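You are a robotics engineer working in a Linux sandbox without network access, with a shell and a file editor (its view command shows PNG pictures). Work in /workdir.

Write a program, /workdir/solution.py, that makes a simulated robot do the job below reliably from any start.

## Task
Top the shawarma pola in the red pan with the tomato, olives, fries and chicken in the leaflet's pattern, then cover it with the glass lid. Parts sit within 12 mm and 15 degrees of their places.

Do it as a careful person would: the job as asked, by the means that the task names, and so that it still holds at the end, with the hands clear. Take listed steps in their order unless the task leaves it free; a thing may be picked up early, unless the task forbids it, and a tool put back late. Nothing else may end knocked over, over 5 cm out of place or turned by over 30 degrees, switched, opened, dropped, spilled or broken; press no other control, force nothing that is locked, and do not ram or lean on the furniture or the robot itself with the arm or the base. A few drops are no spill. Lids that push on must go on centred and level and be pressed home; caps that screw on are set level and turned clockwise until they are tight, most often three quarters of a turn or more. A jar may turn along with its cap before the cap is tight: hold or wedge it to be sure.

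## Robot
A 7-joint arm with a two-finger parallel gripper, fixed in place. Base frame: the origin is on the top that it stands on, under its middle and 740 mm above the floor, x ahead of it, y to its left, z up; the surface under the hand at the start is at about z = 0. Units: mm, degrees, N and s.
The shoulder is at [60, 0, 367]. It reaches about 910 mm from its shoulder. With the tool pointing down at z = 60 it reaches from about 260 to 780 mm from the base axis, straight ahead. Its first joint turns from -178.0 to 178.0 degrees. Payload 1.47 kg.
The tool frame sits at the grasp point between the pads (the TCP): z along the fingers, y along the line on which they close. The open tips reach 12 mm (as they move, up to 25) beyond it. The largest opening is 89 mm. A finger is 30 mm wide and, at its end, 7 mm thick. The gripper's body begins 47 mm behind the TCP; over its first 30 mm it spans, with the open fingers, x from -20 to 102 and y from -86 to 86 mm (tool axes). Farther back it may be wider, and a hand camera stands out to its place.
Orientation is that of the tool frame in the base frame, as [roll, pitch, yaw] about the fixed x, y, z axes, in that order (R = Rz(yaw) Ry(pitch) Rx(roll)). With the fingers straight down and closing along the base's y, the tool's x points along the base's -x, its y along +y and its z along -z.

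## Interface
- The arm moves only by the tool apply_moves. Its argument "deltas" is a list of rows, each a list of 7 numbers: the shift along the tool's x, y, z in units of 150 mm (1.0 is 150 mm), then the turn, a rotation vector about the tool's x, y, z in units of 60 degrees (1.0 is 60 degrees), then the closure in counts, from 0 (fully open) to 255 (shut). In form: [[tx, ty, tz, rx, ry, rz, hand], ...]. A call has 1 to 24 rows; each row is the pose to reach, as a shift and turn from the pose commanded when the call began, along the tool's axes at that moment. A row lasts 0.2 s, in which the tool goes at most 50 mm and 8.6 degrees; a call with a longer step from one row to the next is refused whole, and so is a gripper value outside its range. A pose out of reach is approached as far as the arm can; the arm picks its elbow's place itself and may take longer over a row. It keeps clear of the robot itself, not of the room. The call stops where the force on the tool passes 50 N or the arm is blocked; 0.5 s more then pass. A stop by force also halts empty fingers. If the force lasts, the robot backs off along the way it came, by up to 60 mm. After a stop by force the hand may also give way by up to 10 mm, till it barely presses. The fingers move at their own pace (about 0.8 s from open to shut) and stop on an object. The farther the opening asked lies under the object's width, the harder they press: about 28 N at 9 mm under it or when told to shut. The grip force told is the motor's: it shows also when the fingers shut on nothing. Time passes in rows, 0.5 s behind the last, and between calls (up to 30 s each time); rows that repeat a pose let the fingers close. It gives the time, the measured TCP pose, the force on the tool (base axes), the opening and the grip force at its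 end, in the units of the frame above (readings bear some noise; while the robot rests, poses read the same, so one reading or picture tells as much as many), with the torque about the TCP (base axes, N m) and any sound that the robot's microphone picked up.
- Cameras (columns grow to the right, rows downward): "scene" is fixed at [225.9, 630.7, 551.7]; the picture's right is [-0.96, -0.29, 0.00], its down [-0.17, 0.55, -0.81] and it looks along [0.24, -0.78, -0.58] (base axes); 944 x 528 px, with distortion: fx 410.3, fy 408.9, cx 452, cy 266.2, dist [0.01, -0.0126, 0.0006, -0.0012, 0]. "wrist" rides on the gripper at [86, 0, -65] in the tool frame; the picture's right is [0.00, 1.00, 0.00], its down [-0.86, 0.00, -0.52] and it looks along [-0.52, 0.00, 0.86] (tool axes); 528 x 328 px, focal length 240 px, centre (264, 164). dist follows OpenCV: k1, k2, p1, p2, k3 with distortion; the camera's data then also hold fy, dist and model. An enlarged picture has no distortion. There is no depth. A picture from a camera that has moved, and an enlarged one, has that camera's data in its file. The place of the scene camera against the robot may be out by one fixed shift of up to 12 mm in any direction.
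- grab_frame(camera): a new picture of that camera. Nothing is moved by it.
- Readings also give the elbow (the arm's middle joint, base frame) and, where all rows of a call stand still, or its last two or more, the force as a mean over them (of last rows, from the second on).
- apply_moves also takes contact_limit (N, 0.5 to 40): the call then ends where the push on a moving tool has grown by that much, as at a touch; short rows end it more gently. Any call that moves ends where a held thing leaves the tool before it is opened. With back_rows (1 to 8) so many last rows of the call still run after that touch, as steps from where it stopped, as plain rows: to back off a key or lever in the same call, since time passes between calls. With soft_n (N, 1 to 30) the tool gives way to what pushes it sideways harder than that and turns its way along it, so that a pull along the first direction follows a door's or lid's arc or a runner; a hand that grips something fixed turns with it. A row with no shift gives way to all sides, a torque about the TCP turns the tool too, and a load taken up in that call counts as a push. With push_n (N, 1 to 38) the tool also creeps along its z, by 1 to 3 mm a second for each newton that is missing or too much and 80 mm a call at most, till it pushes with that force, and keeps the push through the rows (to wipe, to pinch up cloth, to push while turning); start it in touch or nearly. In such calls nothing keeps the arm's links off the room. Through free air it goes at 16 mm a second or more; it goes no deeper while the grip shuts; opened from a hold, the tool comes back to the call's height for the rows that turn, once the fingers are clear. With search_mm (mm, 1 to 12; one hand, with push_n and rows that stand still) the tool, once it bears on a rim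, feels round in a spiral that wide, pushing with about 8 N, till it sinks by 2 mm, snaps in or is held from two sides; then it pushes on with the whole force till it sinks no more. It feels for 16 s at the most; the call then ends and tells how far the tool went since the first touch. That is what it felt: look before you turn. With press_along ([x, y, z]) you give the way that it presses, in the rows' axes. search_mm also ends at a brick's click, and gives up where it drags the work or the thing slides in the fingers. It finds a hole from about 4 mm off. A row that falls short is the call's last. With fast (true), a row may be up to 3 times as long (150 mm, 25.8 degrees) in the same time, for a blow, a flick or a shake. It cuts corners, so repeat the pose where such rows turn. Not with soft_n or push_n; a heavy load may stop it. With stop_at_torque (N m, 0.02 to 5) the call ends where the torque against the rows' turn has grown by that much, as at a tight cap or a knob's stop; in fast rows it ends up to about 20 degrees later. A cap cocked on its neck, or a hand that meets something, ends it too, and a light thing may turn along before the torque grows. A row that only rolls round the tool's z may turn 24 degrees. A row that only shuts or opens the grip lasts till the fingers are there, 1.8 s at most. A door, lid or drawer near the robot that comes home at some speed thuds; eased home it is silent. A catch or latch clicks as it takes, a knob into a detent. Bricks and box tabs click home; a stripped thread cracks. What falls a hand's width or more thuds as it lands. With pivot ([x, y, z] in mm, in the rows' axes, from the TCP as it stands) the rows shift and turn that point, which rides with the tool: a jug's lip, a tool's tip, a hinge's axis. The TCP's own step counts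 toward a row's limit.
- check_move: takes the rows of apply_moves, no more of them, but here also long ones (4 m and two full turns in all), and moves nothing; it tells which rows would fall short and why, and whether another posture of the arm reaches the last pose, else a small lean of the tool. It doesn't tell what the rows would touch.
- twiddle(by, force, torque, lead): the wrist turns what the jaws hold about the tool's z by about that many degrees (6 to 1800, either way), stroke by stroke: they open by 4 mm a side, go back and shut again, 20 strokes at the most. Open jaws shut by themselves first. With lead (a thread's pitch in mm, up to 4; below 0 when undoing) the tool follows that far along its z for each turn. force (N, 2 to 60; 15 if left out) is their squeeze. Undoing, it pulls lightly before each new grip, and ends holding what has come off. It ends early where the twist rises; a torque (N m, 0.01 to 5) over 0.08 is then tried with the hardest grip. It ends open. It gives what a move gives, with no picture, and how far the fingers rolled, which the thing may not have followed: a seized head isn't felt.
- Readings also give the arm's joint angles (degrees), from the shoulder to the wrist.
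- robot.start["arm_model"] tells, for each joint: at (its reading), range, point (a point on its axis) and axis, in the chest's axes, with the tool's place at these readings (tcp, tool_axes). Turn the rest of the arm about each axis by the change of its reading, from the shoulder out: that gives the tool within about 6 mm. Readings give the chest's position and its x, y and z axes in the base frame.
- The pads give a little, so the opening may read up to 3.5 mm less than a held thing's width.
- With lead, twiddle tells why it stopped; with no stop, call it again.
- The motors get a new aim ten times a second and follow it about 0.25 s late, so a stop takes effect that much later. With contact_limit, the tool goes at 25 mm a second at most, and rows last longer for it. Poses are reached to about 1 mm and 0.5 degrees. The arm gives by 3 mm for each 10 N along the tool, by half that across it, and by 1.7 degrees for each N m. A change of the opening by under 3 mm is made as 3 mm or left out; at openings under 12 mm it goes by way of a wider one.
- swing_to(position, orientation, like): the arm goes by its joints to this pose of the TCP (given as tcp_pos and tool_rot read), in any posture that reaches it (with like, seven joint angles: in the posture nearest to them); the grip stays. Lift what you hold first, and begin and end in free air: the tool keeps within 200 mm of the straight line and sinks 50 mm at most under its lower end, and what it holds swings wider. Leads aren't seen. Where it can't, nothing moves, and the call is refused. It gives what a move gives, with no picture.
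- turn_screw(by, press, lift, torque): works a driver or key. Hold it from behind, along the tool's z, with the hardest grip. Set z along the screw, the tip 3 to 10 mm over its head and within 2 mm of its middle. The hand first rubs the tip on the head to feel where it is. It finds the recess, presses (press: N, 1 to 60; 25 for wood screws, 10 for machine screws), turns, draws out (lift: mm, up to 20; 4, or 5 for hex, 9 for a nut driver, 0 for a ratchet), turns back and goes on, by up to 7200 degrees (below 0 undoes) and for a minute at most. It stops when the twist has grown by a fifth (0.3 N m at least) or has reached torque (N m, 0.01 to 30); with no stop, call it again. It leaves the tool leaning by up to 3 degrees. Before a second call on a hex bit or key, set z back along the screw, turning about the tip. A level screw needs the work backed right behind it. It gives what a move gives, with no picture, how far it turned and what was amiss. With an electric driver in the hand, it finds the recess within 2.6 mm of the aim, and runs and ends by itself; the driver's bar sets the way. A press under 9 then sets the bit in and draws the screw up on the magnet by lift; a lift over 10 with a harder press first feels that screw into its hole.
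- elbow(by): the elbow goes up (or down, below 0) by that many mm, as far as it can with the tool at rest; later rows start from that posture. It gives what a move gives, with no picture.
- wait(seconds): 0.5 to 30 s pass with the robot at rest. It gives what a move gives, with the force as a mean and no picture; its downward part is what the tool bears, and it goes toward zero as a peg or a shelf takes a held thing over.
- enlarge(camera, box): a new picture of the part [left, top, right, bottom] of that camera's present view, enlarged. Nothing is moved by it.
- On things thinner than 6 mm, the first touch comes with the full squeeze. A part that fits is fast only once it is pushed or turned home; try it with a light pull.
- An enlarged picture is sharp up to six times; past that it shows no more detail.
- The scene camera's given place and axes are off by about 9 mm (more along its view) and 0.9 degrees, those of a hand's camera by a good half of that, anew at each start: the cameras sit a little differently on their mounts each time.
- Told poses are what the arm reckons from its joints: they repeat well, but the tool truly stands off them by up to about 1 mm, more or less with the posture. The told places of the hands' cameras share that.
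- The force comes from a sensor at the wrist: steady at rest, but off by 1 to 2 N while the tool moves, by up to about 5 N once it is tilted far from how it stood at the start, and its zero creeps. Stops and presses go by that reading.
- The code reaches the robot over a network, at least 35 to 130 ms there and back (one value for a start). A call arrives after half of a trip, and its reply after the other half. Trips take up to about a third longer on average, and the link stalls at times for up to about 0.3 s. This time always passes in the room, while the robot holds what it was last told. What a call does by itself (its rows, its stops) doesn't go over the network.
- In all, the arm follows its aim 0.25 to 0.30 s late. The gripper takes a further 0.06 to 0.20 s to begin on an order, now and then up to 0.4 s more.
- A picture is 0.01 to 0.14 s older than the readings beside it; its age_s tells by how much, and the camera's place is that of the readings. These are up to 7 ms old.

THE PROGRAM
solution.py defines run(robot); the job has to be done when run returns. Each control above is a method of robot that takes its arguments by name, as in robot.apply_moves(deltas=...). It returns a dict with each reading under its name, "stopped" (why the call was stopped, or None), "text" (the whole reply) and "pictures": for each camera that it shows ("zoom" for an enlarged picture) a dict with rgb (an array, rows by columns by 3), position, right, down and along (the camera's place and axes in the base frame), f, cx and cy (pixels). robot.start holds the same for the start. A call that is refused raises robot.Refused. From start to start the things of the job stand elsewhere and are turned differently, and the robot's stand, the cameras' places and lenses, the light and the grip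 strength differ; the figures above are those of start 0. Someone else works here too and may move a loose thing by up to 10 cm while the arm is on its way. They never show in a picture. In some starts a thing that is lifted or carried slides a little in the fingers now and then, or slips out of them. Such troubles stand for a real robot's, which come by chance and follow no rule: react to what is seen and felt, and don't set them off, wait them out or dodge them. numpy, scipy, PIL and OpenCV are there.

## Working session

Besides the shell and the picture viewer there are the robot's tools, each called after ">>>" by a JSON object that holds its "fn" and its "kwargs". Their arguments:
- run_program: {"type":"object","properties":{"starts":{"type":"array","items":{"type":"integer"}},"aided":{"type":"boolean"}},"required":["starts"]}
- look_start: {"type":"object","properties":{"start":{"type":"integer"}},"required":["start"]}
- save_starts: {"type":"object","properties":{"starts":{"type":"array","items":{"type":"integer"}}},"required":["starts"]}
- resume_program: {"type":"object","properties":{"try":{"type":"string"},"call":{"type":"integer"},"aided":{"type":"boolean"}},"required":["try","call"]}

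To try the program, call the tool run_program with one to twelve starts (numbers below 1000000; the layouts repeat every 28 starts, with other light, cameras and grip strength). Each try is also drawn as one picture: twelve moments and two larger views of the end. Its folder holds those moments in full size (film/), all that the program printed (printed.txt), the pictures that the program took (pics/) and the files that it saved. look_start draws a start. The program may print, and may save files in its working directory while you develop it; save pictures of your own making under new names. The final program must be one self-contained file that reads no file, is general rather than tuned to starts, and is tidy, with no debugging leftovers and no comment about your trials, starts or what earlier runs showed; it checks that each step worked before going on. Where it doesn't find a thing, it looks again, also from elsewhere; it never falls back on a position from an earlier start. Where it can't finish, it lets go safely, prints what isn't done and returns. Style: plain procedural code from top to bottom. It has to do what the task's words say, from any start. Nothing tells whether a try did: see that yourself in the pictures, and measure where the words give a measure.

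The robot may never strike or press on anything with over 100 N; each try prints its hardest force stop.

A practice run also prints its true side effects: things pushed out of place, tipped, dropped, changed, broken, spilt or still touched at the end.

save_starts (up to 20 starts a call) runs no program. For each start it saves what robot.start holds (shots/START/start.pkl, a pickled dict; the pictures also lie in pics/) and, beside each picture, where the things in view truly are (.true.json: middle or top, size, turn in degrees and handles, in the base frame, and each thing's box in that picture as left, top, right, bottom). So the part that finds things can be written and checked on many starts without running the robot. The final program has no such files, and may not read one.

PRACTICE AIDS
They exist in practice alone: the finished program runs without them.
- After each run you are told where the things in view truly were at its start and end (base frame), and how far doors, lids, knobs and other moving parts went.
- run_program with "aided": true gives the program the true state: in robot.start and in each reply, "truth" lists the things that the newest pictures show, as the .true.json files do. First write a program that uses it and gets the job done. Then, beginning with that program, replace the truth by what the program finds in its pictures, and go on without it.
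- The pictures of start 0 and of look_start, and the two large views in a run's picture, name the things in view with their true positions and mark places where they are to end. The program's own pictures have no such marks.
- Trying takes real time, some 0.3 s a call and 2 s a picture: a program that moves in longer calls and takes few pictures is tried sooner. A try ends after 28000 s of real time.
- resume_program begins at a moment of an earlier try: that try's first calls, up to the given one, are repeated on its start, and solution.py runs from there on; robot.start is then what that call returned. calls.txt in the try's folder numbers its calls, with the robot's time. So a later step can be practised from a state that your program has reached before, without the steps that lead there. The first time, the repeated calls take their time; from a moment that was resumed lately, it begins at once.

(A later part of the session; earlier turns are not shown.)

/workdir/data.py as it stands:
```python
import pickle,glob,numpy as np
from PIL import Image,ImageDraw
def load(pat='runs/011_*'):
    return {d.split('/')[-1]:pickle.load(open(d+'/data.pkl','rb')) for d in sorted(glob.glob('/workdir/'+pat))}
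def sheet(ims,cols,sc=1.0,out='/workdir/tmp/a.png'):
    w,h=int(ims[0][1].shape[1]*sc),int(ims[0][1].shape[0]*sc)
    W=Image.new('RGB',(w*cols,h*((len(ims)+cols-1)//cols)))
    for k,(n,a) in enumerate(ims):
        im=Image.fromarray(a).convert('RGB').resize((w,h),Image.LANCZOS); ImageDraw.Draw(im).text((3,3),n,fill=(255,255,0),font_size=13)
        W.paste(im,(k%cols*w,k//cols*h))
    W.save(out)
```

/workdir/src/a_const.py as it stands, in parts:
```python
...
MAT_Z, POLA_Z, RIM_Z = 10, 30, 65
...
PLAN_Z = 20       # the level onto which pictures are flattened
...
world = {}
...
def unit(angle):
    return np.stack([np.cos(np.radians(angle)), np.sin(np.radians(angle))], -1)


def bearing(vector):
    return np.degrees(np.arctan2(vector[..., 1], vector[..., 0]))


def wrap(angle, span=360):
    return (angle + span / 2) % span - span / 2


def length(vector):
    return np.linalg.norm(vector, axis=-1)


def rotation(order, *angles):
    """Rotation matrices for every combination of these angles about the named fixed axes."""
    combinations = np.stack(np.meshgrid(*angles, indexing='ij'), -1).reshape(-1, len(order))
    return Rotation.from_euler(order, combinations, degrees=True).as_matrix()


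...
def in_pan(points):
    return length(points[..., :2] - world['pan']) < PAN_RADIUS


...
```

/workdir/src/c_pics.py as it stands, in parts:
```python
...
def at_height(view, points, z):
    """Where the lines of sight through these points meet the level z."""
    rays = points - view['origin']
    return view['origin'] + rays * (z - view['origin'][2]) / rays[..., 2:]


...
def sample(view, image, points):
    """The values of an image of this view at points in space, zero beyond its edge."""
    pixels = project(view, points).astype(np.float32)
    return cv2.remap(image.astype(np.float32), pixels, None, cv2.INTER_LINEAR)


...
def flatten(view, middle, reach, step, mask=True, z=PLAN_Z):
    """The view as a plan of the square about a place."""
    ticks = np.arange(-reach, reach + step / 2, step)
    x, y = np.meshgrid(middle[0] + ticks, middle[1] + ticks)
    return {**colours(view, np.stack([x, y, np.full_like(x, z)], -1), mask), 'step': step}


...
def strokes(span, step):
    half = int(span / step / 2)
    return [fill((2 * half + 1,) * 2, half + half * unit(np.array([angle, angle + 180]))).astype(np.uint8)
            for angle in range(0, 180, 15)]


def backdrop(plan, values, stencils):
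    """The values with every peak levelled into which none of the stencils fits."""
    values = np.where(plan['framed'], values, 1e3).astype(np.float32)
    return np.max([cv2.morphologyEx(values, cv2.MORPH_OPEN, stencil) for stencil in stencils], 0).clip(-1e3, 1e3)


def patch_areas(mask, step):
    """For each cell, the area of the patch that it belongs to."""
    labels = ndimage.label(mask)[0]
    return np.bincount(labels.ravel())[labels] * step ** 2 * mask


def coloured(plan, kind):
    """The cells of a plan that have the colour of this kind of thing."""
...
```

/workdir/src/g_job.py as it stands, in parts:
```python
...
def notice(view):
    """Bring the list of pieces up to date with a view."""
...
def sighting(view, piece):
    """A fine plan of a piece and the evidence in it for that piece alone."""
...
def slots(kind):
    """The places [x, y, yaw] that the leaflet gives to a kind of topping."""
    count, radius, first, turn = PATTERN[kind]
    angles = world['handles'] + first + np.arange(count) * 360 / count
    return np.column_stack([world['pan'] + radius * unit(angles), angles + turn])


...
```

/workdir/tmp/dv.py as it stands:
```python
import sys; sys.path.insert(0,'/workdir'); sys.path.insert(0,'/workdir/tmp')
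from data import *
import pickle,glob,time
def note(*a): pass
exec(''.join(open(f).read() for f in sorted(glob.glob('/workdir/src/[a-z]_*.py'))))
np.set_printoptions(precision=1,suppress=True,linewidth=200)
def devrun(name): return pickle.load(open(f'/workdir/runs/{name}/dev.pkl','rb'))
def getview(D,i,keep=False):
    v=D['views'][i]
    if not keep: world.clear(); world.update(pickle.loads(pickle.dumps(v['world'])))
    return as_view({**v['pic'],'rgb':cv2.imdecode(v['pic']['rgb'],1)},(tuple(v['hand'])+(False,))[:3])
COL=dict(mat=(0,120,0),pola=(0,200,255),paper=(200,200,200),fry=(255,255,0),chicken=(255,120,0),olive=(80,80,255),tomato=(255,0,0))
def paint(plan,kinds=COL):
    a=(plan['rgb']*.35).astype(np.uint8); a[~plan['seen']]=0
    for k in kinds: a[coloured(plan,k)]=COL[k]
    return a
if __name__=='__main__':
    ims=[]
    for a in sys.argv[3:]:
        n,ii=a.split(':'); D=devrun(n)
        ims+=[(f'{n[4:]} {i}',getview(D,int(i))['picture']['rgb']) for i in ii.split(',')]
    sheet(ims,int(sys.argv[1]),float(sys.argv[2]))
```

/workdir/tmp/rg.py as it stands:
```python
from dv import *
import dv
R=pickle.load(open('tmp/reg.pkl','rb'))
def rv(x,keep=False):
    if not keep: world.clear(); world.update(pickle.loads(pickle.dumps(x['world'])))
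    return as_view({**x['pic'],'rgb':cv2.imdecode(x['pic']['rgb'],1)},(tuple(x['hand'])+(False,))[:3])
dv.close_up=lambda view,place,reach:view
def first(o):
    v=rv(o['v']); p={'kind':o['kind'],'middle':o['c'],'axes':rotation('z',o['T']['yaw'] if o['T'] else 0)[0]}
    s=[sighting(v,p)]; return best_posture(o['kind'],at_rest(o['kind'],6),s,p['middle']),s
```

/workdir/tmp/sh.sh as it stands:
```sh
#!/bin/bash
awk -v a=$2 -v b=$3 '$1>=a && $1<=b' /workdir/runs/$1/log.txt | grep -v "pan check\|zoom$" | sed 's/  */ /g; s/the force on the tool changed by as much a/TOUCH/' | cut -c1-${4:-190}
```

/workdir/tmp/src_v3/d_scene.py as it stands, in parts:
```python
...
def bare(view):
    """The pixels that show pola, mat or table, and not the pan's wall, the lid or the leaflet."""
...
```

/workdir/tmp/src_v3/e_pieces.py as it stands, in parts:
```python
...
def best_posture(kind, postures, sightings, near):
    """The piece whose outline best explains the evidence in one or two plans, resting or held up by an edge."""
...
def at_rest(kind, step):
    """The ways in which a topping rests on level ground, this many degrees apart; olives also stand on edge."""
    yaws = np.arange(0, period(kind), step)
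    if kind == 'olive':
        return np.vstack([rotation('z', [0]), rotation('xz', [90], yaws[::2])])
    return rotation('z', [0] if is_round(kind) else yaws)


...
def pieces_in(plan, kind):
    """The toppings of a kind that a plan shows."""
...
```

```bash
cd /workdir && sh tmp/sh.sh 022_start61 440 620 150 | grep -v ' view \|lowered\|gripped' | awk '!/short/ || ++n%8==1' | head -70
```

```text
 441.1 c349 examine chicken [616.7 -83.8 37.8] -60.0 tilt 0.0 share 0.02
 441.1 c349 truth err [268.7 -40.8 19.8] yaw -180.0 err -60.0 tilt 0
 444.4 c353 examine chicken [348.6 -42.3 17.8] 180.0 tilt 0.0 share 0.93
 444.4 c353 truth err [ 0.6 0.7 -0.2] yaw -180.0 err 0.0 tilt 0
 444.4 c353 misfit chicken 4 24.38
 444.4 c354 plan 16.8 grasp [348.6 -42.3 35.9 0. 0. 0. ] 34 drop [639. -45.6 58.4 -90. 7. -0. ]
 466.1 c368 examine chicken [347.8 11.9 17.8] 171.0 tilt 0.0 share 0.9
 466.1 c368 truth err [-0.2 0.9 -0.2] yaw 168.0 err 3.0 tilt 0
 466.1 c368 misfit chicken 4 24.91
 466.1 c369 plan 4.0 grasp [347.8 11.9 35.9 -9. 0. 0. ] 34 drop [ 320. -153.8 36.6 -15. 0. 0. ]
 493.0 c385 examine chicken [579.6 -39.3 37.8] 114.0 tilt 0.0 share 0.67
 493.0 c385 truth err [-62.4 4.7 -0.2] yaw 90.0 err 24.0 tilt 0
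 493.0 c385 misfit chicken 4 5.16
 493.0 c385 NO PLAN
 495.6 c389 examine chicken [578.2 -40.2 37.8] -60.0 tilt 0.0 share 0.66
 495.6 c389 truth err [-63.8 3.8 -0.2] yaw 90.0 err 30.0 tilt 0
 495.6 c389 misfit chicken 4 5.27
 495.6 c389 NO PLAN
 499.5 c393 examine chicken [ 320.5 -154.5 17.8] 165.0 tilt 0.0 share 0.92
 499.5 c393 truth err [ 0.5 0.5 -0.2] yaw 165.0 err 0.0 tilt 0
 499.5 c393 misfit chicken 4 28.22
 499.5 c394 plan 1.4 grasp [ 320.5 -154.5 35.9 -15. 0. 0. ] 34 drop [360. 46.2 36.6 -15. 0. 0. ]
 523.6 c410 examine chicken [ 319.3 -153.7 17.8] 165.0 tilt 0.0 share 0.92
 523.6 c410 truth err [ 0.3 0.3 -0.2] yaw 165.0 err 0.0 tilt 0
 523.6 c410 misfit chicken 4 28.3
 523.6 c411 plan 1.4 grasp [ 319.3 -153.7 35.9 -15. 0. 0. ] 34 drop [360. 46.2 36.6 -15. 0. 0. ]
 546.5 c427 examine chicken [ 320.9 -152.9 17.8] 165.0 tilt 0.0 share 0.92
 546.5 c427 truth err [ 0.9 0.1 -0.2] yaw 165.0 err 0.0 tilt 0
 546.5 c427 misfit chicken 4 28.15
 546.5 c428 plan 1.4 grasp [ 320.9 -152.9 35.9 -15. 0. 0. ] 34 drop [360. 46.2 36.6 -15. 0. 0. ]
 570.1 c444 examine chicken [ 320.8 -154. 17.8] 165.0 tilt 0.0 share 0.92
 570.1 c444 truth err [ 0.8 -0. -0.2] yaw 165.0 err 0.0 tilt 0
 570.1 c444 misfit chicken 4 28.18
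 570.1 c445 plan 1.4 grasp [ 320.8 -154. 35.9 -15. 0. 0. ] 34 drop [360. 46.2 36.6 -15. 0. 0. ]
 592.0 c456 home [ -6. -10. -1. 139. -0. 51. -6.]
 599.1 c463 examine chicken [ 319.3 -153.8 17.8] 162.0 tilt 0.0 share 0.92
 599.1 c463 truth err [ 1.3 0.2 -0.2] yaw 165.0 err -3.0 tilt 0
 599.1 c463 misfit chicken 4 28.3
 599.1 c464 plan 1.6 grasp [ 319.3 -153.8 35.9 -18. 0. 0. ] 34 drop [360. 46.2 36.6 -15. 0. 0. ]
```

```bash
cd /workdir && sh tmp/sh.sh 022_start74 440 620 150 | grep -v ' view \|lowered\|gripped\|truth' | awk '!/short/ || ++n%8==1' | head -44; echo; sh tmp/sh.sh 022_start60 375 408 230 | awk '!/short/ || ++n%4==1'
```

```text
 445.3 c374 examine chicken [299.5 -21.3 17.8] 162.0 tilt 0.0 share 0.83
 445.3 c374 misfit chicken 4 28.5
 445.3 c375 plan 3.7 grasp [299.5 -21.3 35.9 -18. 0. 0. ] 34 drop [ 280. -156.3 36.6 -15. 0. 0. ]
 468.4 c386 home [ -5. -10. -1. 139. -0. 50. -6.]
 475.1 c393 examine chicken [561.6 -2.3 37.8] 90.0 tilt 0.0 share 0.02
 480.1 c397 examine chicken [516. 22.3 37.8] -150.0 tilt 0.0 share 0.33
 484.8 c401 two views [510.4 37.5 40.5] -154.5 tilt 45.0 [0. 0.7 0.7] share 0.02
 489.1 c405 examine chicken [ 301.3 -154.3 17.8] 165.0 tilt 0.0 share 0.86
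 489.1 c405 misfit chicken 4 29.66
 489.1 c406 plan 1.4 grasp [ 301.3 -154.3 35.9 -15. 0. 0. ] 34 drop [320. 23.7 36.6 -15. 0. 0. ]
 514.1 c422 examine chicken [ 299.9 -153.9 17.8] 165.0 tilt 0.0 share 0.86
 514.1 c422 misfit chicken 4 29.76
 514.1 c423 plan 1.4 grasp [ 299.9 -153.9 35.9 -15. 0. 0. ] 34 drop [320. 23.7 36.6 -15. 0. 0. ]
 539.3 c439 examine chicken [ 301.1 -154.5 17.8] 165.0 tilt 0.0 share 0.87
 539.3 c439 misfit chicken 4 29.69
 539.3 c440 plan 1.4 grasp [ 301.1 -154.5 35.9 -15. 0. 0. ] 34 drop [320. 23.7 36.6 -15. 0. 0. ]
 560.8 c451 home [ -6. -10. -1. 139. 0. 50. -7.]
 567.3 c458 examine chicken [ 300.9 -154.4 17.8] 165.0 tilt 0.0 share 0.87
 567.3 c458 misfit chicken 4 29.7
 567.3 c459 plan 1.4 grasp [ 300.9 -154.4 35.9 -15. 0. 0. ] 34 drop [320. 23.7 36.6 -15. 0. 0. ]
 593.0 c475 examine chicken [ 301.5 -154.3 17.8] 165.0 tilt 0.0 share 0.87
 593.0 c475 misfit chicken 4 29.64
 593.0 c476 plan 1.4 grasp [ 301.5 -154.3 35.9 -15. 0. 0. ] 34 drop [320. 23.7 36.6 -15. 0. 0. ]
 617.8 c492 examine chicken [ 300.9 -154.6 17.8] 165.0 tilt 0.0 share 0.87
 617.8 c492 misfit chicken 4 29.7
 617.8 c493 plan 1.4 grasp [ 300.9 -154.6 35.9 -15. 0. 0. ] 34 drop [320. 23.7 36.6 -15. 0. 0. ]

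 376.3 c293 view 72 [450.4 14.2 131.7 -29.9 0.1 -0.2] 
 376.3 c294 examine fry [494.6 -9.9 36. ] 150.0 tilt 0.0 share 0.87
 376.3 c294 truth err [0.6 0.1 0. ] yaw 150.0 err 0.0 tilt 0
 376.3 c294 misfit fry 1 0.05
 380.8 c297 view 74 [ 229.4 -323.7 106.9 -29.9 12.9 -7.2] 
 380.8 c298 examine fry [ 294.2 -361.4 6. ] 171.0 tilt 0.0 share 0.89
 380.8 c298 truth err [0.2 0.6 0. ] yaw 172.0 err -1.0 tilt 0
 380.8 c298 misfit fry 2 28.89
 380.8 c299 plan 85.2 grasp [ 286.3 -360.1 28.8 171. 9.9 -1.6] 23 drop [ 487.2 -82.2 59.5 -150. 8.7 5. ]
 390.4 c301 move to [ 282.8 -359.6 108. 171. 9.9 -1.6] off [10.7 33.3 0.2 -0.3 0.1 -0.3] F [-0.3, 0.0, 0.1] J [-145.5, 78.3, 82.1, 141.4, -89.8, 65.9, -175.4]
 390.4 c301 MISSED
 392.0 c302 move to [ 290.1 -325.7 127.9 170.7 9.9 -1.8] off [ 0.3 -1.6 -9.5 -0.4 -0. -0.1] F [-0.2, 0.1, 0.9] J [-146.9, 80.3, 84.4, 141.9, -89.2, 68.9, -175.6]
 398.4 c305 home [ -6. -10. 0. 139. -0. 51. -6.]
 403.2 c308 view 76 [518.2 -44.4 195.1 0. -0.1 -0.1] 
 406.9 c311 view 77 [ 219.3 -361.4 106.5 -0. 15.2 0.5] 
 406.9 c312 examine fry [ 294.6 -361.5 6. ] 171.0 tilt 0.0 share 0.88
 406.9 c312 truth err [0.6 0.5 0. ] yaw 172.0 err -1.0 tilt 0
 406.9 c312 misfit fry 2 28.88
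 406.9 c313 short row 5, 6, 7, 8, 12, 13 (row 5: joint 7 at its end (1 is at the shoulder); short by 51.0 mm and 1.0 degrees; an
 406.9 c317 short row 5, 6, 7, 8, 12, 13 (row 5: joint 7 at its end (1 is at the shoulder); short by 51.0 mm and 1.0 degrees; an
 406.9 c321 short row 5, 6, 7 (row 5: joint 7 at its end (1 is at the shoulder); short by 17.0 mm and 0.0 degrees; another postu
 406.9 c325 short row 4, 5, 6 (row 4: joint 7 at its end (1 is at the shoulder); short by 32.0 mm and 0.0 degrees; another postu
 406.9 c329 short row 5, 6, 7, 8 (row 5: joint 7 at its end (1 is at the shoulder); short by 50.0 mm and 0.0 degrees; another po
 406.9 c329 NO PLAN
```

```bash
cd /workdir && cat > tmp/v7.py <<'EOF'
from dv import *
ims=[]
for n,t in (('022_start61',466),('022_start74',445)):
    D=devrun(n); i=[k for k,x in enumerate(D['views']) if x['t']>t+1][0]; getview(D,i)
    odd=[p for p in world['pieces'] if in_pan(p['middle']) and not p.get('laid')]
    print(n,[(p['kind'],p['middle'].round().tolist(),round(bearing(p['axes'][:,0])),round(float(p['share']),2)) for p in odd], slots('chicken')[4])
    for p in odd:
        k=[k for k,x in enumerate(D['views']) if any(q['kind']==p['kind'] and length(q['middle']-p['middle'])<3 for q in x['world']['pieces'])][0]-1
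        while D['views'][k]['pic']['f']>300: k-=1
        print('  first seen in view',k,D['views'][k]['t'])
        v=getview(D,k); pl=flatten(v,world['pan'],135,1.25,bare(v))
        ims+=[(f'{n[4:]} {k}',cv2.resize(pl['rgb'].astype(np.uint8),(400,400))),(p['kind'],cv2.resize(paint(pl,[p['kind']]),(400,400)))]
D=devrun('022_start61'); k=[k for k,x in enumerate(D['views']) if abs(x['t']-493)<.2][-1]
v=getview(D,k); pl=flatten(v,(578,-40),60,.5,bare(v)); ims+=[(str(k),cv2.resize(pl['rgb'].astype(np.uint8),(400,400))),('chicken',cv2.resize(paint(pl,['chicken']),(400,400)))]
sheet(ims,4,1)
EOF
python3 tmp/v7.py
```

```text
022_start61 [('chicken', [641.0, -46.0, 40.0], 90, 0.93)] [641.2 -45.6 450. ]
  first seen in view 99 457.9
022_start74 [('chicken', [471.0, -44.0, 38.0], 180, 0.26), ('chicken', [519.0, -114.0, 38.0], 180, 0.69), ('chicken', [511.0, 13.0, 38.0], -150, 0.71), ('chicken', [641.0, -47.0, 40.0], 90, 0.88)] [640.6 -46.7 450. ]
  first seen in view 87 408.0
  first seen in view 95 418.9
  first seen in view 95 418.9
  first seen in view 99 436.7
```

View /workdir/tmp/a.png

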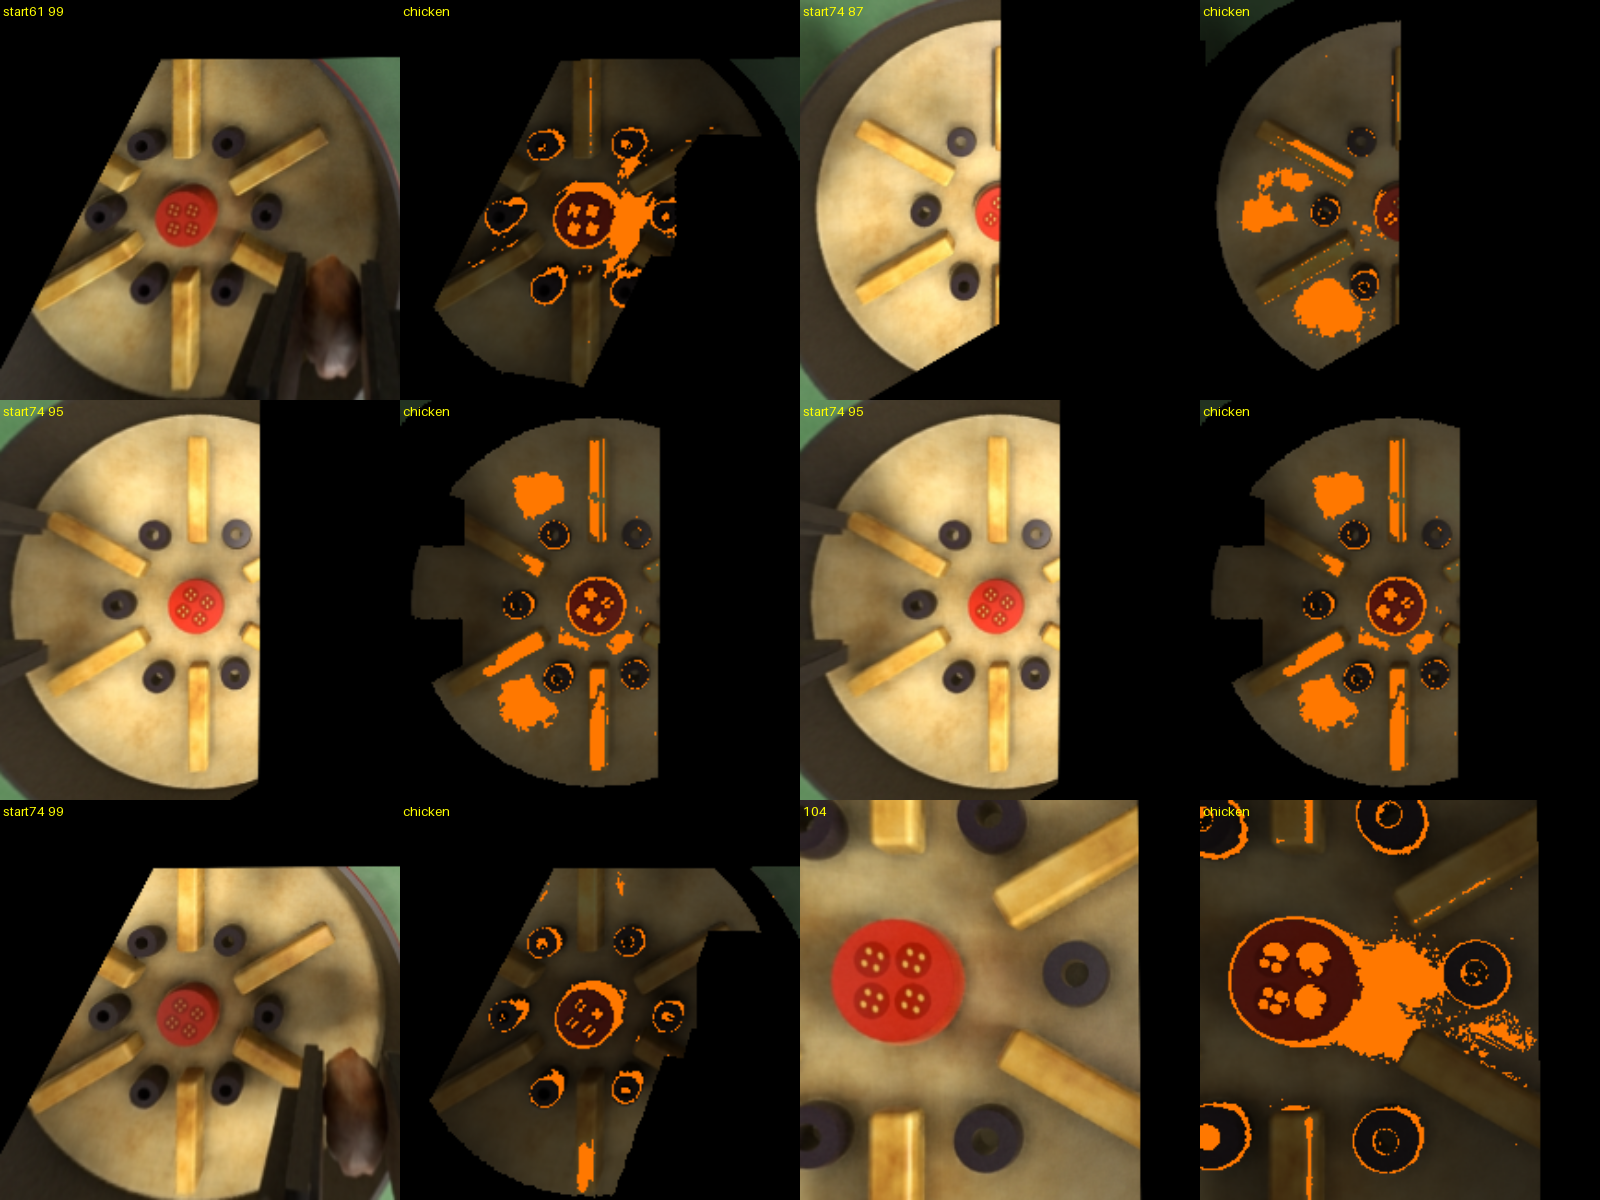

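```bash
cd /workdir && cat > tmp/v8.py <<'EOF'
from dv import *
ims=[]
for n in ('022_start65','022_start75','022_start56'):
    D=devrun(n); L=open(f'runs/{n}/log.txt').read().splitlines()
    k=max(i for i,l in enumerate(L) if ' map ' in l); I=[int(l.split()[3]) for l in L[:k] if l.split()[2:3]==['view']][-4:]
    for i in I:
        v=getview(D,i); before=[p for p in world['pieces'] if p.get('laid')]; notice(v); lost=[p for p in before if not p['laid']]
        if lost:
            pl=flatten(v,world['pan'],135,1.25,bare(v)); kind=lost[0]['kind']
            print(n,i,[(p['kind'],p['middle'].round().tolist()) for p in lost],[(q['middle'].round().tolist()[:2],round(float(q['share']),2)) for q in pieces_in(pl,kind)])
            ims+=[(f'{n[4:]} {i}',cv2.resize(pl['rgb'].astype(np.uint8),(400,400))),(kind,cv2.resize(paint(pl,[kind]),(400,400)))]
sheet(ims[:12],4,1)
EOF
python3 tmp/v8.py
```

```text
022_start65 154 [('fry', [554.0, 25.0, 36.0])] [([555.0, -109.0], 0.71), ([498.0, -76.0], 0.72), ([613.0, -75.0], 0.74), ([497.0, -11.0], 0.75), ([611.0, -10.0], 0.71)]
022_start65 156 [('fry', [613.0, -77.0, 36.0])] [([555.0, -111.0], 0.76), ([495.0, -79.0], 0.75)]
022_start75 109 [('fry', [554.0, 20.0, 36.0])] [([553.0, -112.0], 0.74), ([611.0, -80.0], 0.76), ([496.0, -77.0], 0.76), ([497.0, -14.0], 0.76), ([611.0, -12.0], 0.74)]
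022_start75 111 [('fry', [611.0, -81.0, 36.0])] [([553.0, -114.0], 0.78), ([495.0, -79.0], 0.75)]
022_start56 110 [('fry', [551.0, 21.0, 36.0])] [([550.0, -112.0], 0.68), ([609.0, -79.0], 0.81), ([493.0, -78.0], 0.68), ([493.0, -13.0], 0.8), ([610.0, -11.0], 0.75)]
022_start56 112 [('chicken', [594.0, -122.0, 38.0])] [([599.0, -120.0], 0.61), ([505.0, -123.0], 0.86)]
```

View /workdir/tmp/a.png

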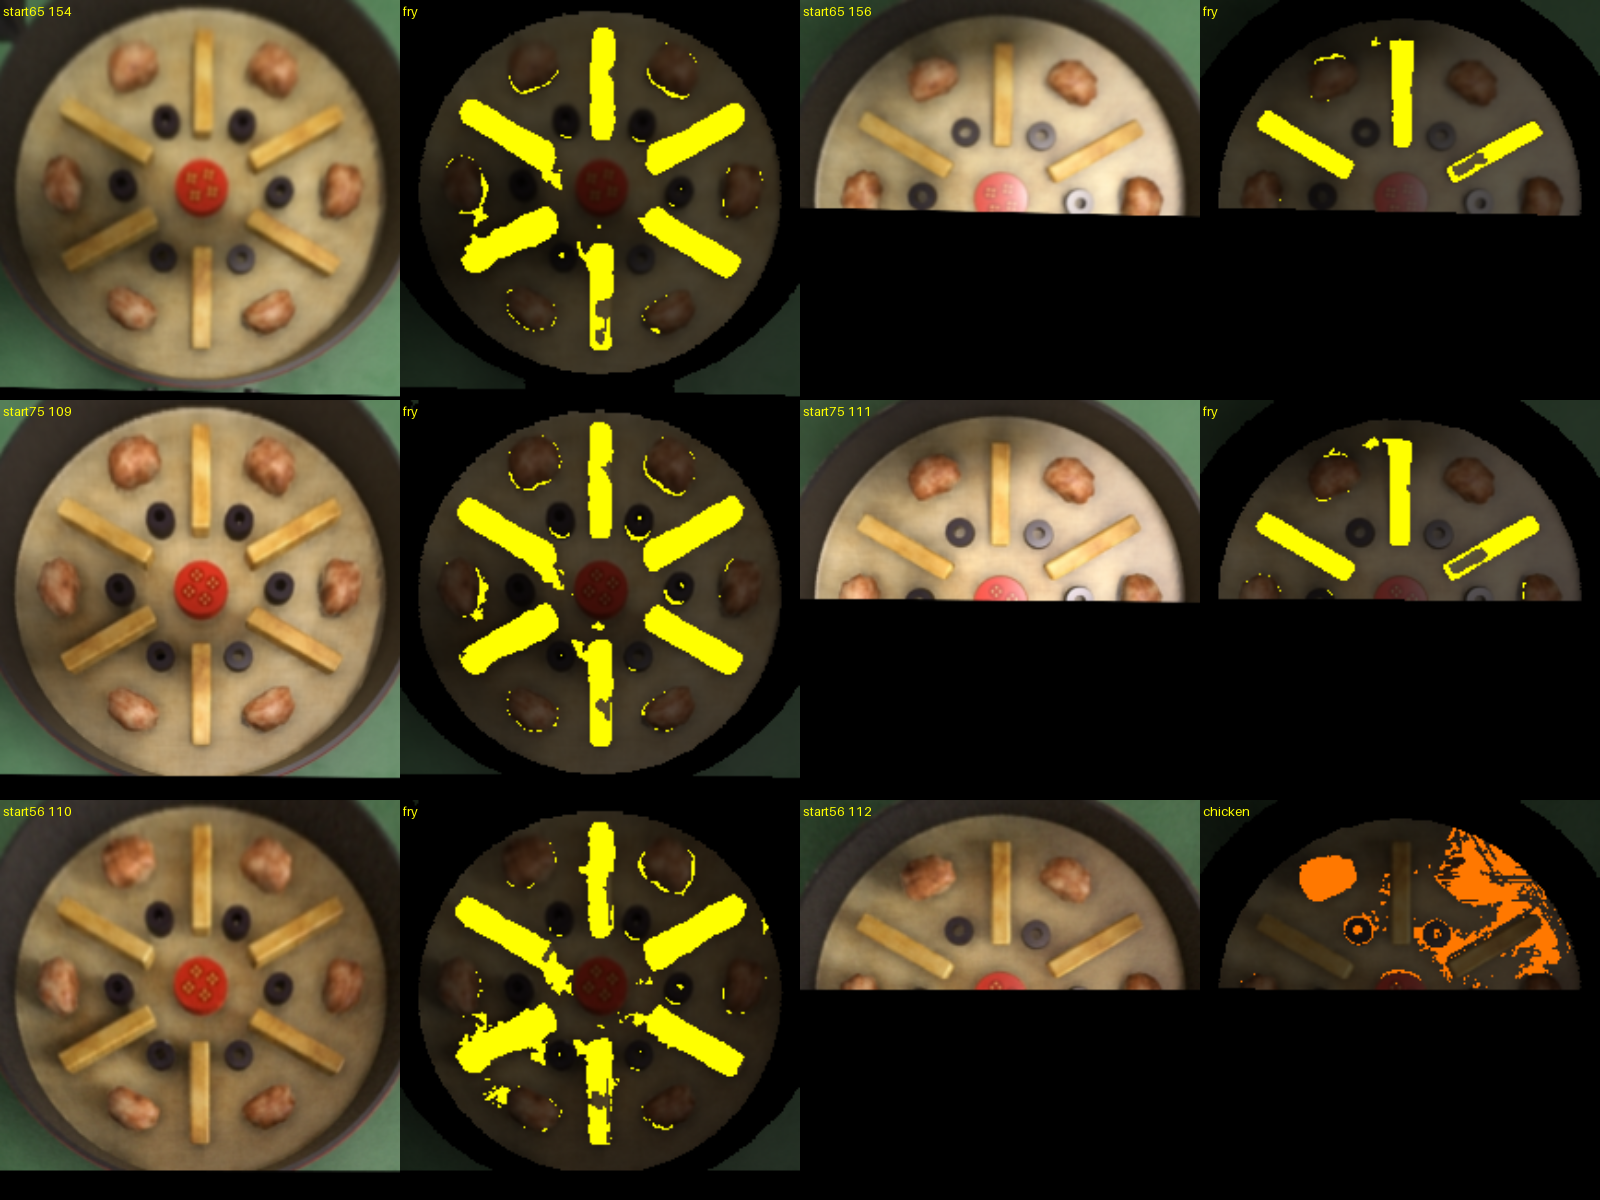

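```bash
cd /workdir && python3 tmp/mk.py && cat > tmp/k1.py <<'EOF'
from rg import *
A=[];B=[]
for o in R['ex']:
    if o['kind']!='chicken' or not in_pan.__call__ : continue
    v=rv(o['v'])
    if not in_pan(o['c']): continue
    good=length(slots('chicken')[:,:2]-o['c'][:2]).min()<7 and o['share']>.5
    pl=flatten(v,at_height(v,o['c'],PLAN_Z),45,1,bare(v)); m=coloured(pl,'chicken')
    red=pl['saturation']*np.cos(np.radians(pl['hue'])); d=length(at_height(v,pl['points'],38)[...,:2]-o['c'][:2])
    pola=pl['seen']&(pl['hue']>40)&(d>22)
    sel=m&(d<(11 if good else 14))
    if sel.sum()<20: continue
    (A if good else B).append([*np.percentile(red[sel],[10,50,90]),np.median(red[pola]),np.median(pl['hue'][sel]),np.median(pl['saturation'][sel]),o['share']])
np.set_printoptions(precision=2)
A=np.array(A);print(len(A));print(np.percentile(A,[0,2,10,50,90,100],axis=0));print(np.percentile(A[:,0]-A[:,3],[0,2,10,50]),np.percentile(A[:,1]-A[:,3],[0,2,10,50]));print(np.array(B))
EOF
python3 tmp/k1.py
```

```text
1865 620 69
239
[[ 0.15  0.28  0.41  0.07 45.28  0.45  0.84]
 [ 0.2   0.3   0.42  0.08 46.14  0.47  0.85]
 [ 0.22  0.31  0.43  0.1  47.28  0.49  0.88]
 [ 0.27  0.37  0.46  0.13 48.97  0.56  0.91]
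 [ 0.31  0.41  0.49  0.16 51.13  0.6   0.93]
 [ 0.4   0.47  0.53  0.2  52.85  0.71  0.94]]
[0.06 0.08 0.1  0.14] [0.16 0.18 0.2  0.24]
[[ 0.26  0.4   0.5   0.11 49.1   0.61  0.91]
 [ 0.22  0.26  0.32  0.18 57.78  0.49  0.67]
 [ 0.22  0.27  0.32  0.18 57.68  0.49  0.66]
 [ 0.07  0.09  0.11  0.09 70.08  0.26  0.58]
 [ 0.01  0.05  0.1   0.11 78.94  0.27  0.33]]
```

```bash
cd /workdir && cat > tmp/k2.py <<'EOF'
from rg import *
base=dv.coloured
def variant(name):
    def col(plan,kind):
        if kind!='chicken' or name=='old': return base(plan,kind)
        hue,saturation,step,rgb=plan['hue'],plan['saturation'],plan['step'],plan['rgb']; light=rgb.max(-1)
        pola=in_pan(at_height(plan['view'],plan['points'],POLA_Z)); red=saturation*np.cos(np.radians(hue))
        brown=(hue>28)&(hue<np.where(light>245,90,61))&(saturation>0.22)
        brown&=~pola|(red>np.median(np.append(red[pola&plan['seen']],0))+float(name))
        glow=np.where(brown,rgb[...,0]+rgb[...,1],0)
        mask=glow>1.15*backdrop(plan,glow,strokes(55,step))+5
        return (mask|(patch_areas(~mask,step)<100))&plan['seen']
    return col
names=sys.argv[1:]
res={n:[0,0,[]] for n in names}
extra=[]
for n,I in (('022_start74',(87,95,99)),('022_start61',(99,101,103)),('022_start56',(112,))):
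    D=devrun(n); extra+=[dict(n=n,i=i,v=D['views'][i]) for i in I if D['views'][i]['pic']['f']<300]
for w in R['wide'][::2]+extra:
    v=rv(w['v'])
    if length(v['origin'][:2]-world['pan'])>220: continue
    plan=flatten(v,world['pan'],135,1.25,bare(v))
    for n in names:
        dv.coloured=variant(n)
        for p in pieces_in(plan,'chicken'):
            if not in_pan(p['middle']): continue
            if length(slots('chicken')[:,:2]-p['middle'][:2]).min()<7: res[n][0]+=1
            else: res[n][1]+=1; res[n][2].append((w['n'][2:],w['i'],round(float(p['share']),2)))
for n in names: print(n,res[n][:2],res[n][2][:8])
S={n:[] for n in names}
for j,o in enumerate(R['ex']):
    if o['kind']!='chicken': continue
    v=rv(o['v'])
    if not in_pan(o['c']): continue
    k=length(slots('chicken')[:,:2]-o['c'][:2]); good=k.min()<8 and o['share']>.5
    if good and not o['T']: continue
    for n in names:
        dv.coloured=variant(n)
        p={'kind':'chicken','middle':o['c'],'axes':rotation('z',slots('chicken')[k.argmin(),2])[0]}
        f=best_posture('chicken',at_rest('chicken',3),[sighting(v,p)],p['middle'])
        S[n].append((good,f['share'],length(f['middle'][:2]-(o['T']['centre'][:2] if o['T'] else np.nan)),abs(wrap(bearing(f['axes'][:,0])-o['T']['yaw'])) if o['T'] else 0))
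for n in names:
    a=np.array(S[n],float); g=a[:,0]>0
    print(n,'good',g.sum(),np.percentile(a[g,1],[0,2,10,50]).round(2).tolist(),'err',np.nanpercentile(a[g,2],[50,90,100]),'yaw',np.sort(a[g,3])[-9:],np.median(a[g,3]),'other',np.sort(a[~g,1])[-6:].round(2).tolist())
EOF
time python3 tmp/k2.py old 0.07 0.1
```

```text
old [154, 14] [('9_start2', 90, 0.49), ('9_start2', 107, 0.38), ('9_start2', 124, 0.62), ('2_start61', 121, 0.56), ('2_start61', 136, 0.59), ('2_start61', 151, 0.52), ('2_start74', 83, 0.75), ('2_start74', 83, 0.85)]
0.07 [154, 3] [('9_start2', 90, 0.47), ('9_start2', 107, 0.38), ('9_start2', 124, 0.59)]
0.1 [151, 1] [('9_start1', 150, 0.79)]
old good 143 [0.86, 0.87, 0.9, 0.92] err [1.1 2.3 3.3] yaw [  3.   3.   4.   4.   5. 174. 176. 177. 179.] 0.9999999999999716 other [0.02, 0.6, 0.67, 0.68, 0.8, 0.91]
0.07 good 143 [0.84, 0.85, 0.88, 0.92] err [1.2 2.3 3.3] yaw [  3.   3.   4.   5.   5. 174. 176. 177. 179.] 0.9999999999999716 other [0.02, 0.02, 0.02, 0.02, 0.02, 0.9]
0.1 good 143 [0.51, 0.77, 0.83, 0.91] err [1.2 2.4 3.3] yaw [  3.   3.   3.   4.   4. 174. 176. 177. 179.] 0.9999999999999716 other [0.02, 0.02, 0.02, 0.02, 0.02, 0.84]
real	4m32.889s
user	4m31.414s
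sys	0m0.501s
```

```bash
cd /workdir && cat > tmp/k3.py <<'EOF'
from rg import *
import json
seen=set()
for o in R['ex']:
    if o['kind']=='chicken' and o['T'] and o['T']['tilt']>8:
        key=(o['n'],round(o['c'][0]/20),round(o['c'][1]/20))
        if key not in seen: seen.add(key); print(o['n'],int(o['n'].split('start')[1])%28,o['i'],o['c'],o['share'],o['T']['yaw'],o['T']['tilt'])
print([o['T'] for o in R['ex'] if o['kind']=='chicken' and o['T']][0])
for f in sorted(glob.glob('shots/*/pics/*scene.true.json'),key=lambda s:int(s.split('/')[1])):
    T=json.load(open(f)); T=T if isinstance(T,list) else T.get('things',T)
    odd=[(t['name'][:3],t['centre'],t['tilt']) for t in T if t.get('tilt',0)>100]
    if odd and int(f.split('/')[1])<28: print(f.split('/')[1],odd)
EOF
python3 tmp/k3.py
```

```text
019_start13 13 117 [223.4 137.5   7.8] 0.84 100.0 30
019_start24 24 114 [340.5 133.4   7.8] 0.82 -173.0 33
019_start6 6 102 [401.4 160.6   7.8] 0.78 -7.0 180
019_start6 6 105 [ 506.7 -122.1   37.8] 0.91 -23.0 180
020_start28 0 110 [270.6 156.4   7.8] 0.92 -152.0 180
020_start28 0 113 [ 299.1 -156.4   17.8] 0.92 -150.0 180
020_start28 0 116 [504.7  30.7  37.8] 0.93 30.0 180
020_start37 9 95 [392.1 139.    7.8] 0.8 -174.0 31
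020_start47 19 101 [319.7 136.5   7.8] 0.84 -98.0 24
020_start49 21 85 [372.1 126.8   7.8] 0.87 127.0 33
022_start41 13 105 [221.4 138.4   7.8] 0.84 100.0 30
022_start52 24 102 [338.8 133.4   7.8] 0.89 -173.0 33
022_start56 0 92 [270.2 156.    7.8] 0.91 -152.0 180
022_start56 0 95 [ 505.1 -122.2   37.8] 0.92 154.0 180
022_start65 9 95 [392.4 139.2   7.8] 0.73 -174.0 30
022_start75 19 92 [319.4 136.    7.8] 0.83 -98.0 24
022_start77 21 90 [371.7 129.    7.8] 0.69 127.0 33
{'name': 'chicken piece', 'centre': [394.0, -30.0, 18.0], 'size': [34.0, 23.0, 16.0], 'yaw': -172.0, 'tilt': 0, 'foot_top_z': [10.0, 26.0]}
0 [('chi', [271.0, 157.0, 8.0], 180)]
6 [('chi', [400.0, 160.0, 8.0], 180)]
18 [('chi', [243.0, 159.0, 8.0], 180)]
```

```bash
cd /workdir && cat > tmp/k4.py <<'EOF'
from rg import *
def crop(o,yaw):
    v=rv(o['v']); t=np.arange(-22,22.1,.25); a,b=np.meshgrid(t,-t); c=np.array(o['T']['centre'],float); c[:2]=o['c'][:2]
    P=c+np.dstack([a[...,None]*unit(yaw)+b[...,None]*unit(yaw+90),0*a+4])
    return sample(v,v['picture']['rgb'],P).astype(np.uint8)
C=[o for o in R['ex'] if o['kind']=='chicken' and o['T'] and o['share']>.6]
up=[o for o in C if o['T']['tilt']<3]; dn=[o for o in C if o['T']['tilt']>170]
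rng=np.random.default_rng(0)
ims=[(o['n'][4:],crop(o,o['T']['yaw'])) for o in rng.choice(up,24,replace=False)]+[('DN'+o['n'][4:],crop(o,o['T']['yaw']+180)) for o in dn[:8]]
sheet(ims,8,1)
EOF
python3 tmp/k4.py
```

```text
(no output)
```

View /workdir/tmp/a.png

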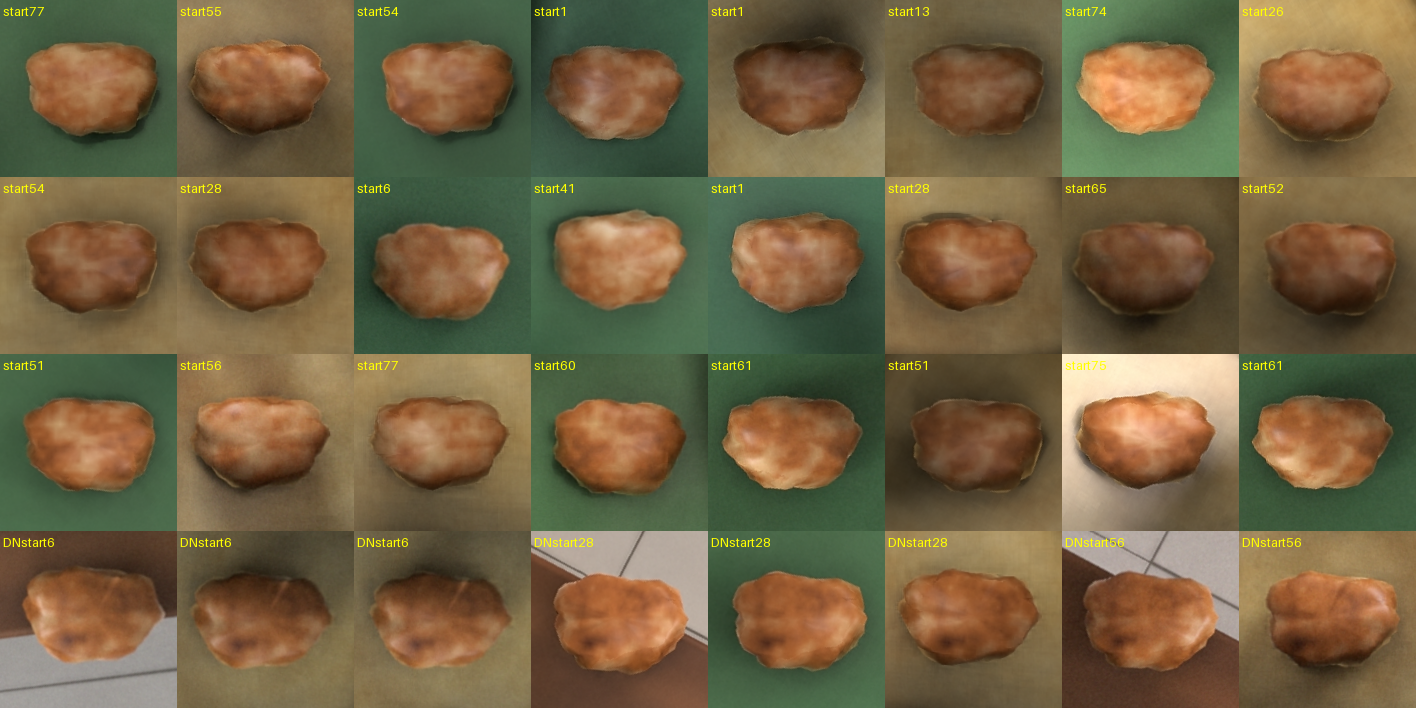

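```bash
cd /workdir && python3 - <<'EOF'
from PIL import Image
a=Image.open('start0/pics/000_scene.png').convert('RGB'); b=Image.open('runs/022_start56/film.png').convert('RGB')
print(a.size,b.size)
s=Image.new('RGB',(1500,1000)); s.paste(a.crop((150,80,650,380)).resize((1000,600),Image.LANCZOS),(0,0)); s.paste(b.crop((0,600,1280,1000)),(0,600))
s.save('tmp/a.png')
EOF
python3 -c "
import json;d=json.load(open('/workdir/shots/0/pics/000_scene.true.json'));print(type(d),len(d));print([t for t in d if 'chi' not in t['name'] and 'fry' not in t['name'] and 'olive' not in t['name']])"
```

```text
(944, 528) (1280, 1000)
<class 'dict'> 2Traceback (most recent call last):
  File "<string>", line 2, in <module>
    import json;d=json.load(open('/workdir/shots/0/pics/000_scene.true.json'));print(type(d),len(d));print([t for t in d if 'chi' not in t['name'] and 'fry' not in t['name'] and 'olive' not in t['name']])
                                                                                                                                         ~^^^^^^^^
TypeError: string indices must be integers, not 'str'
```

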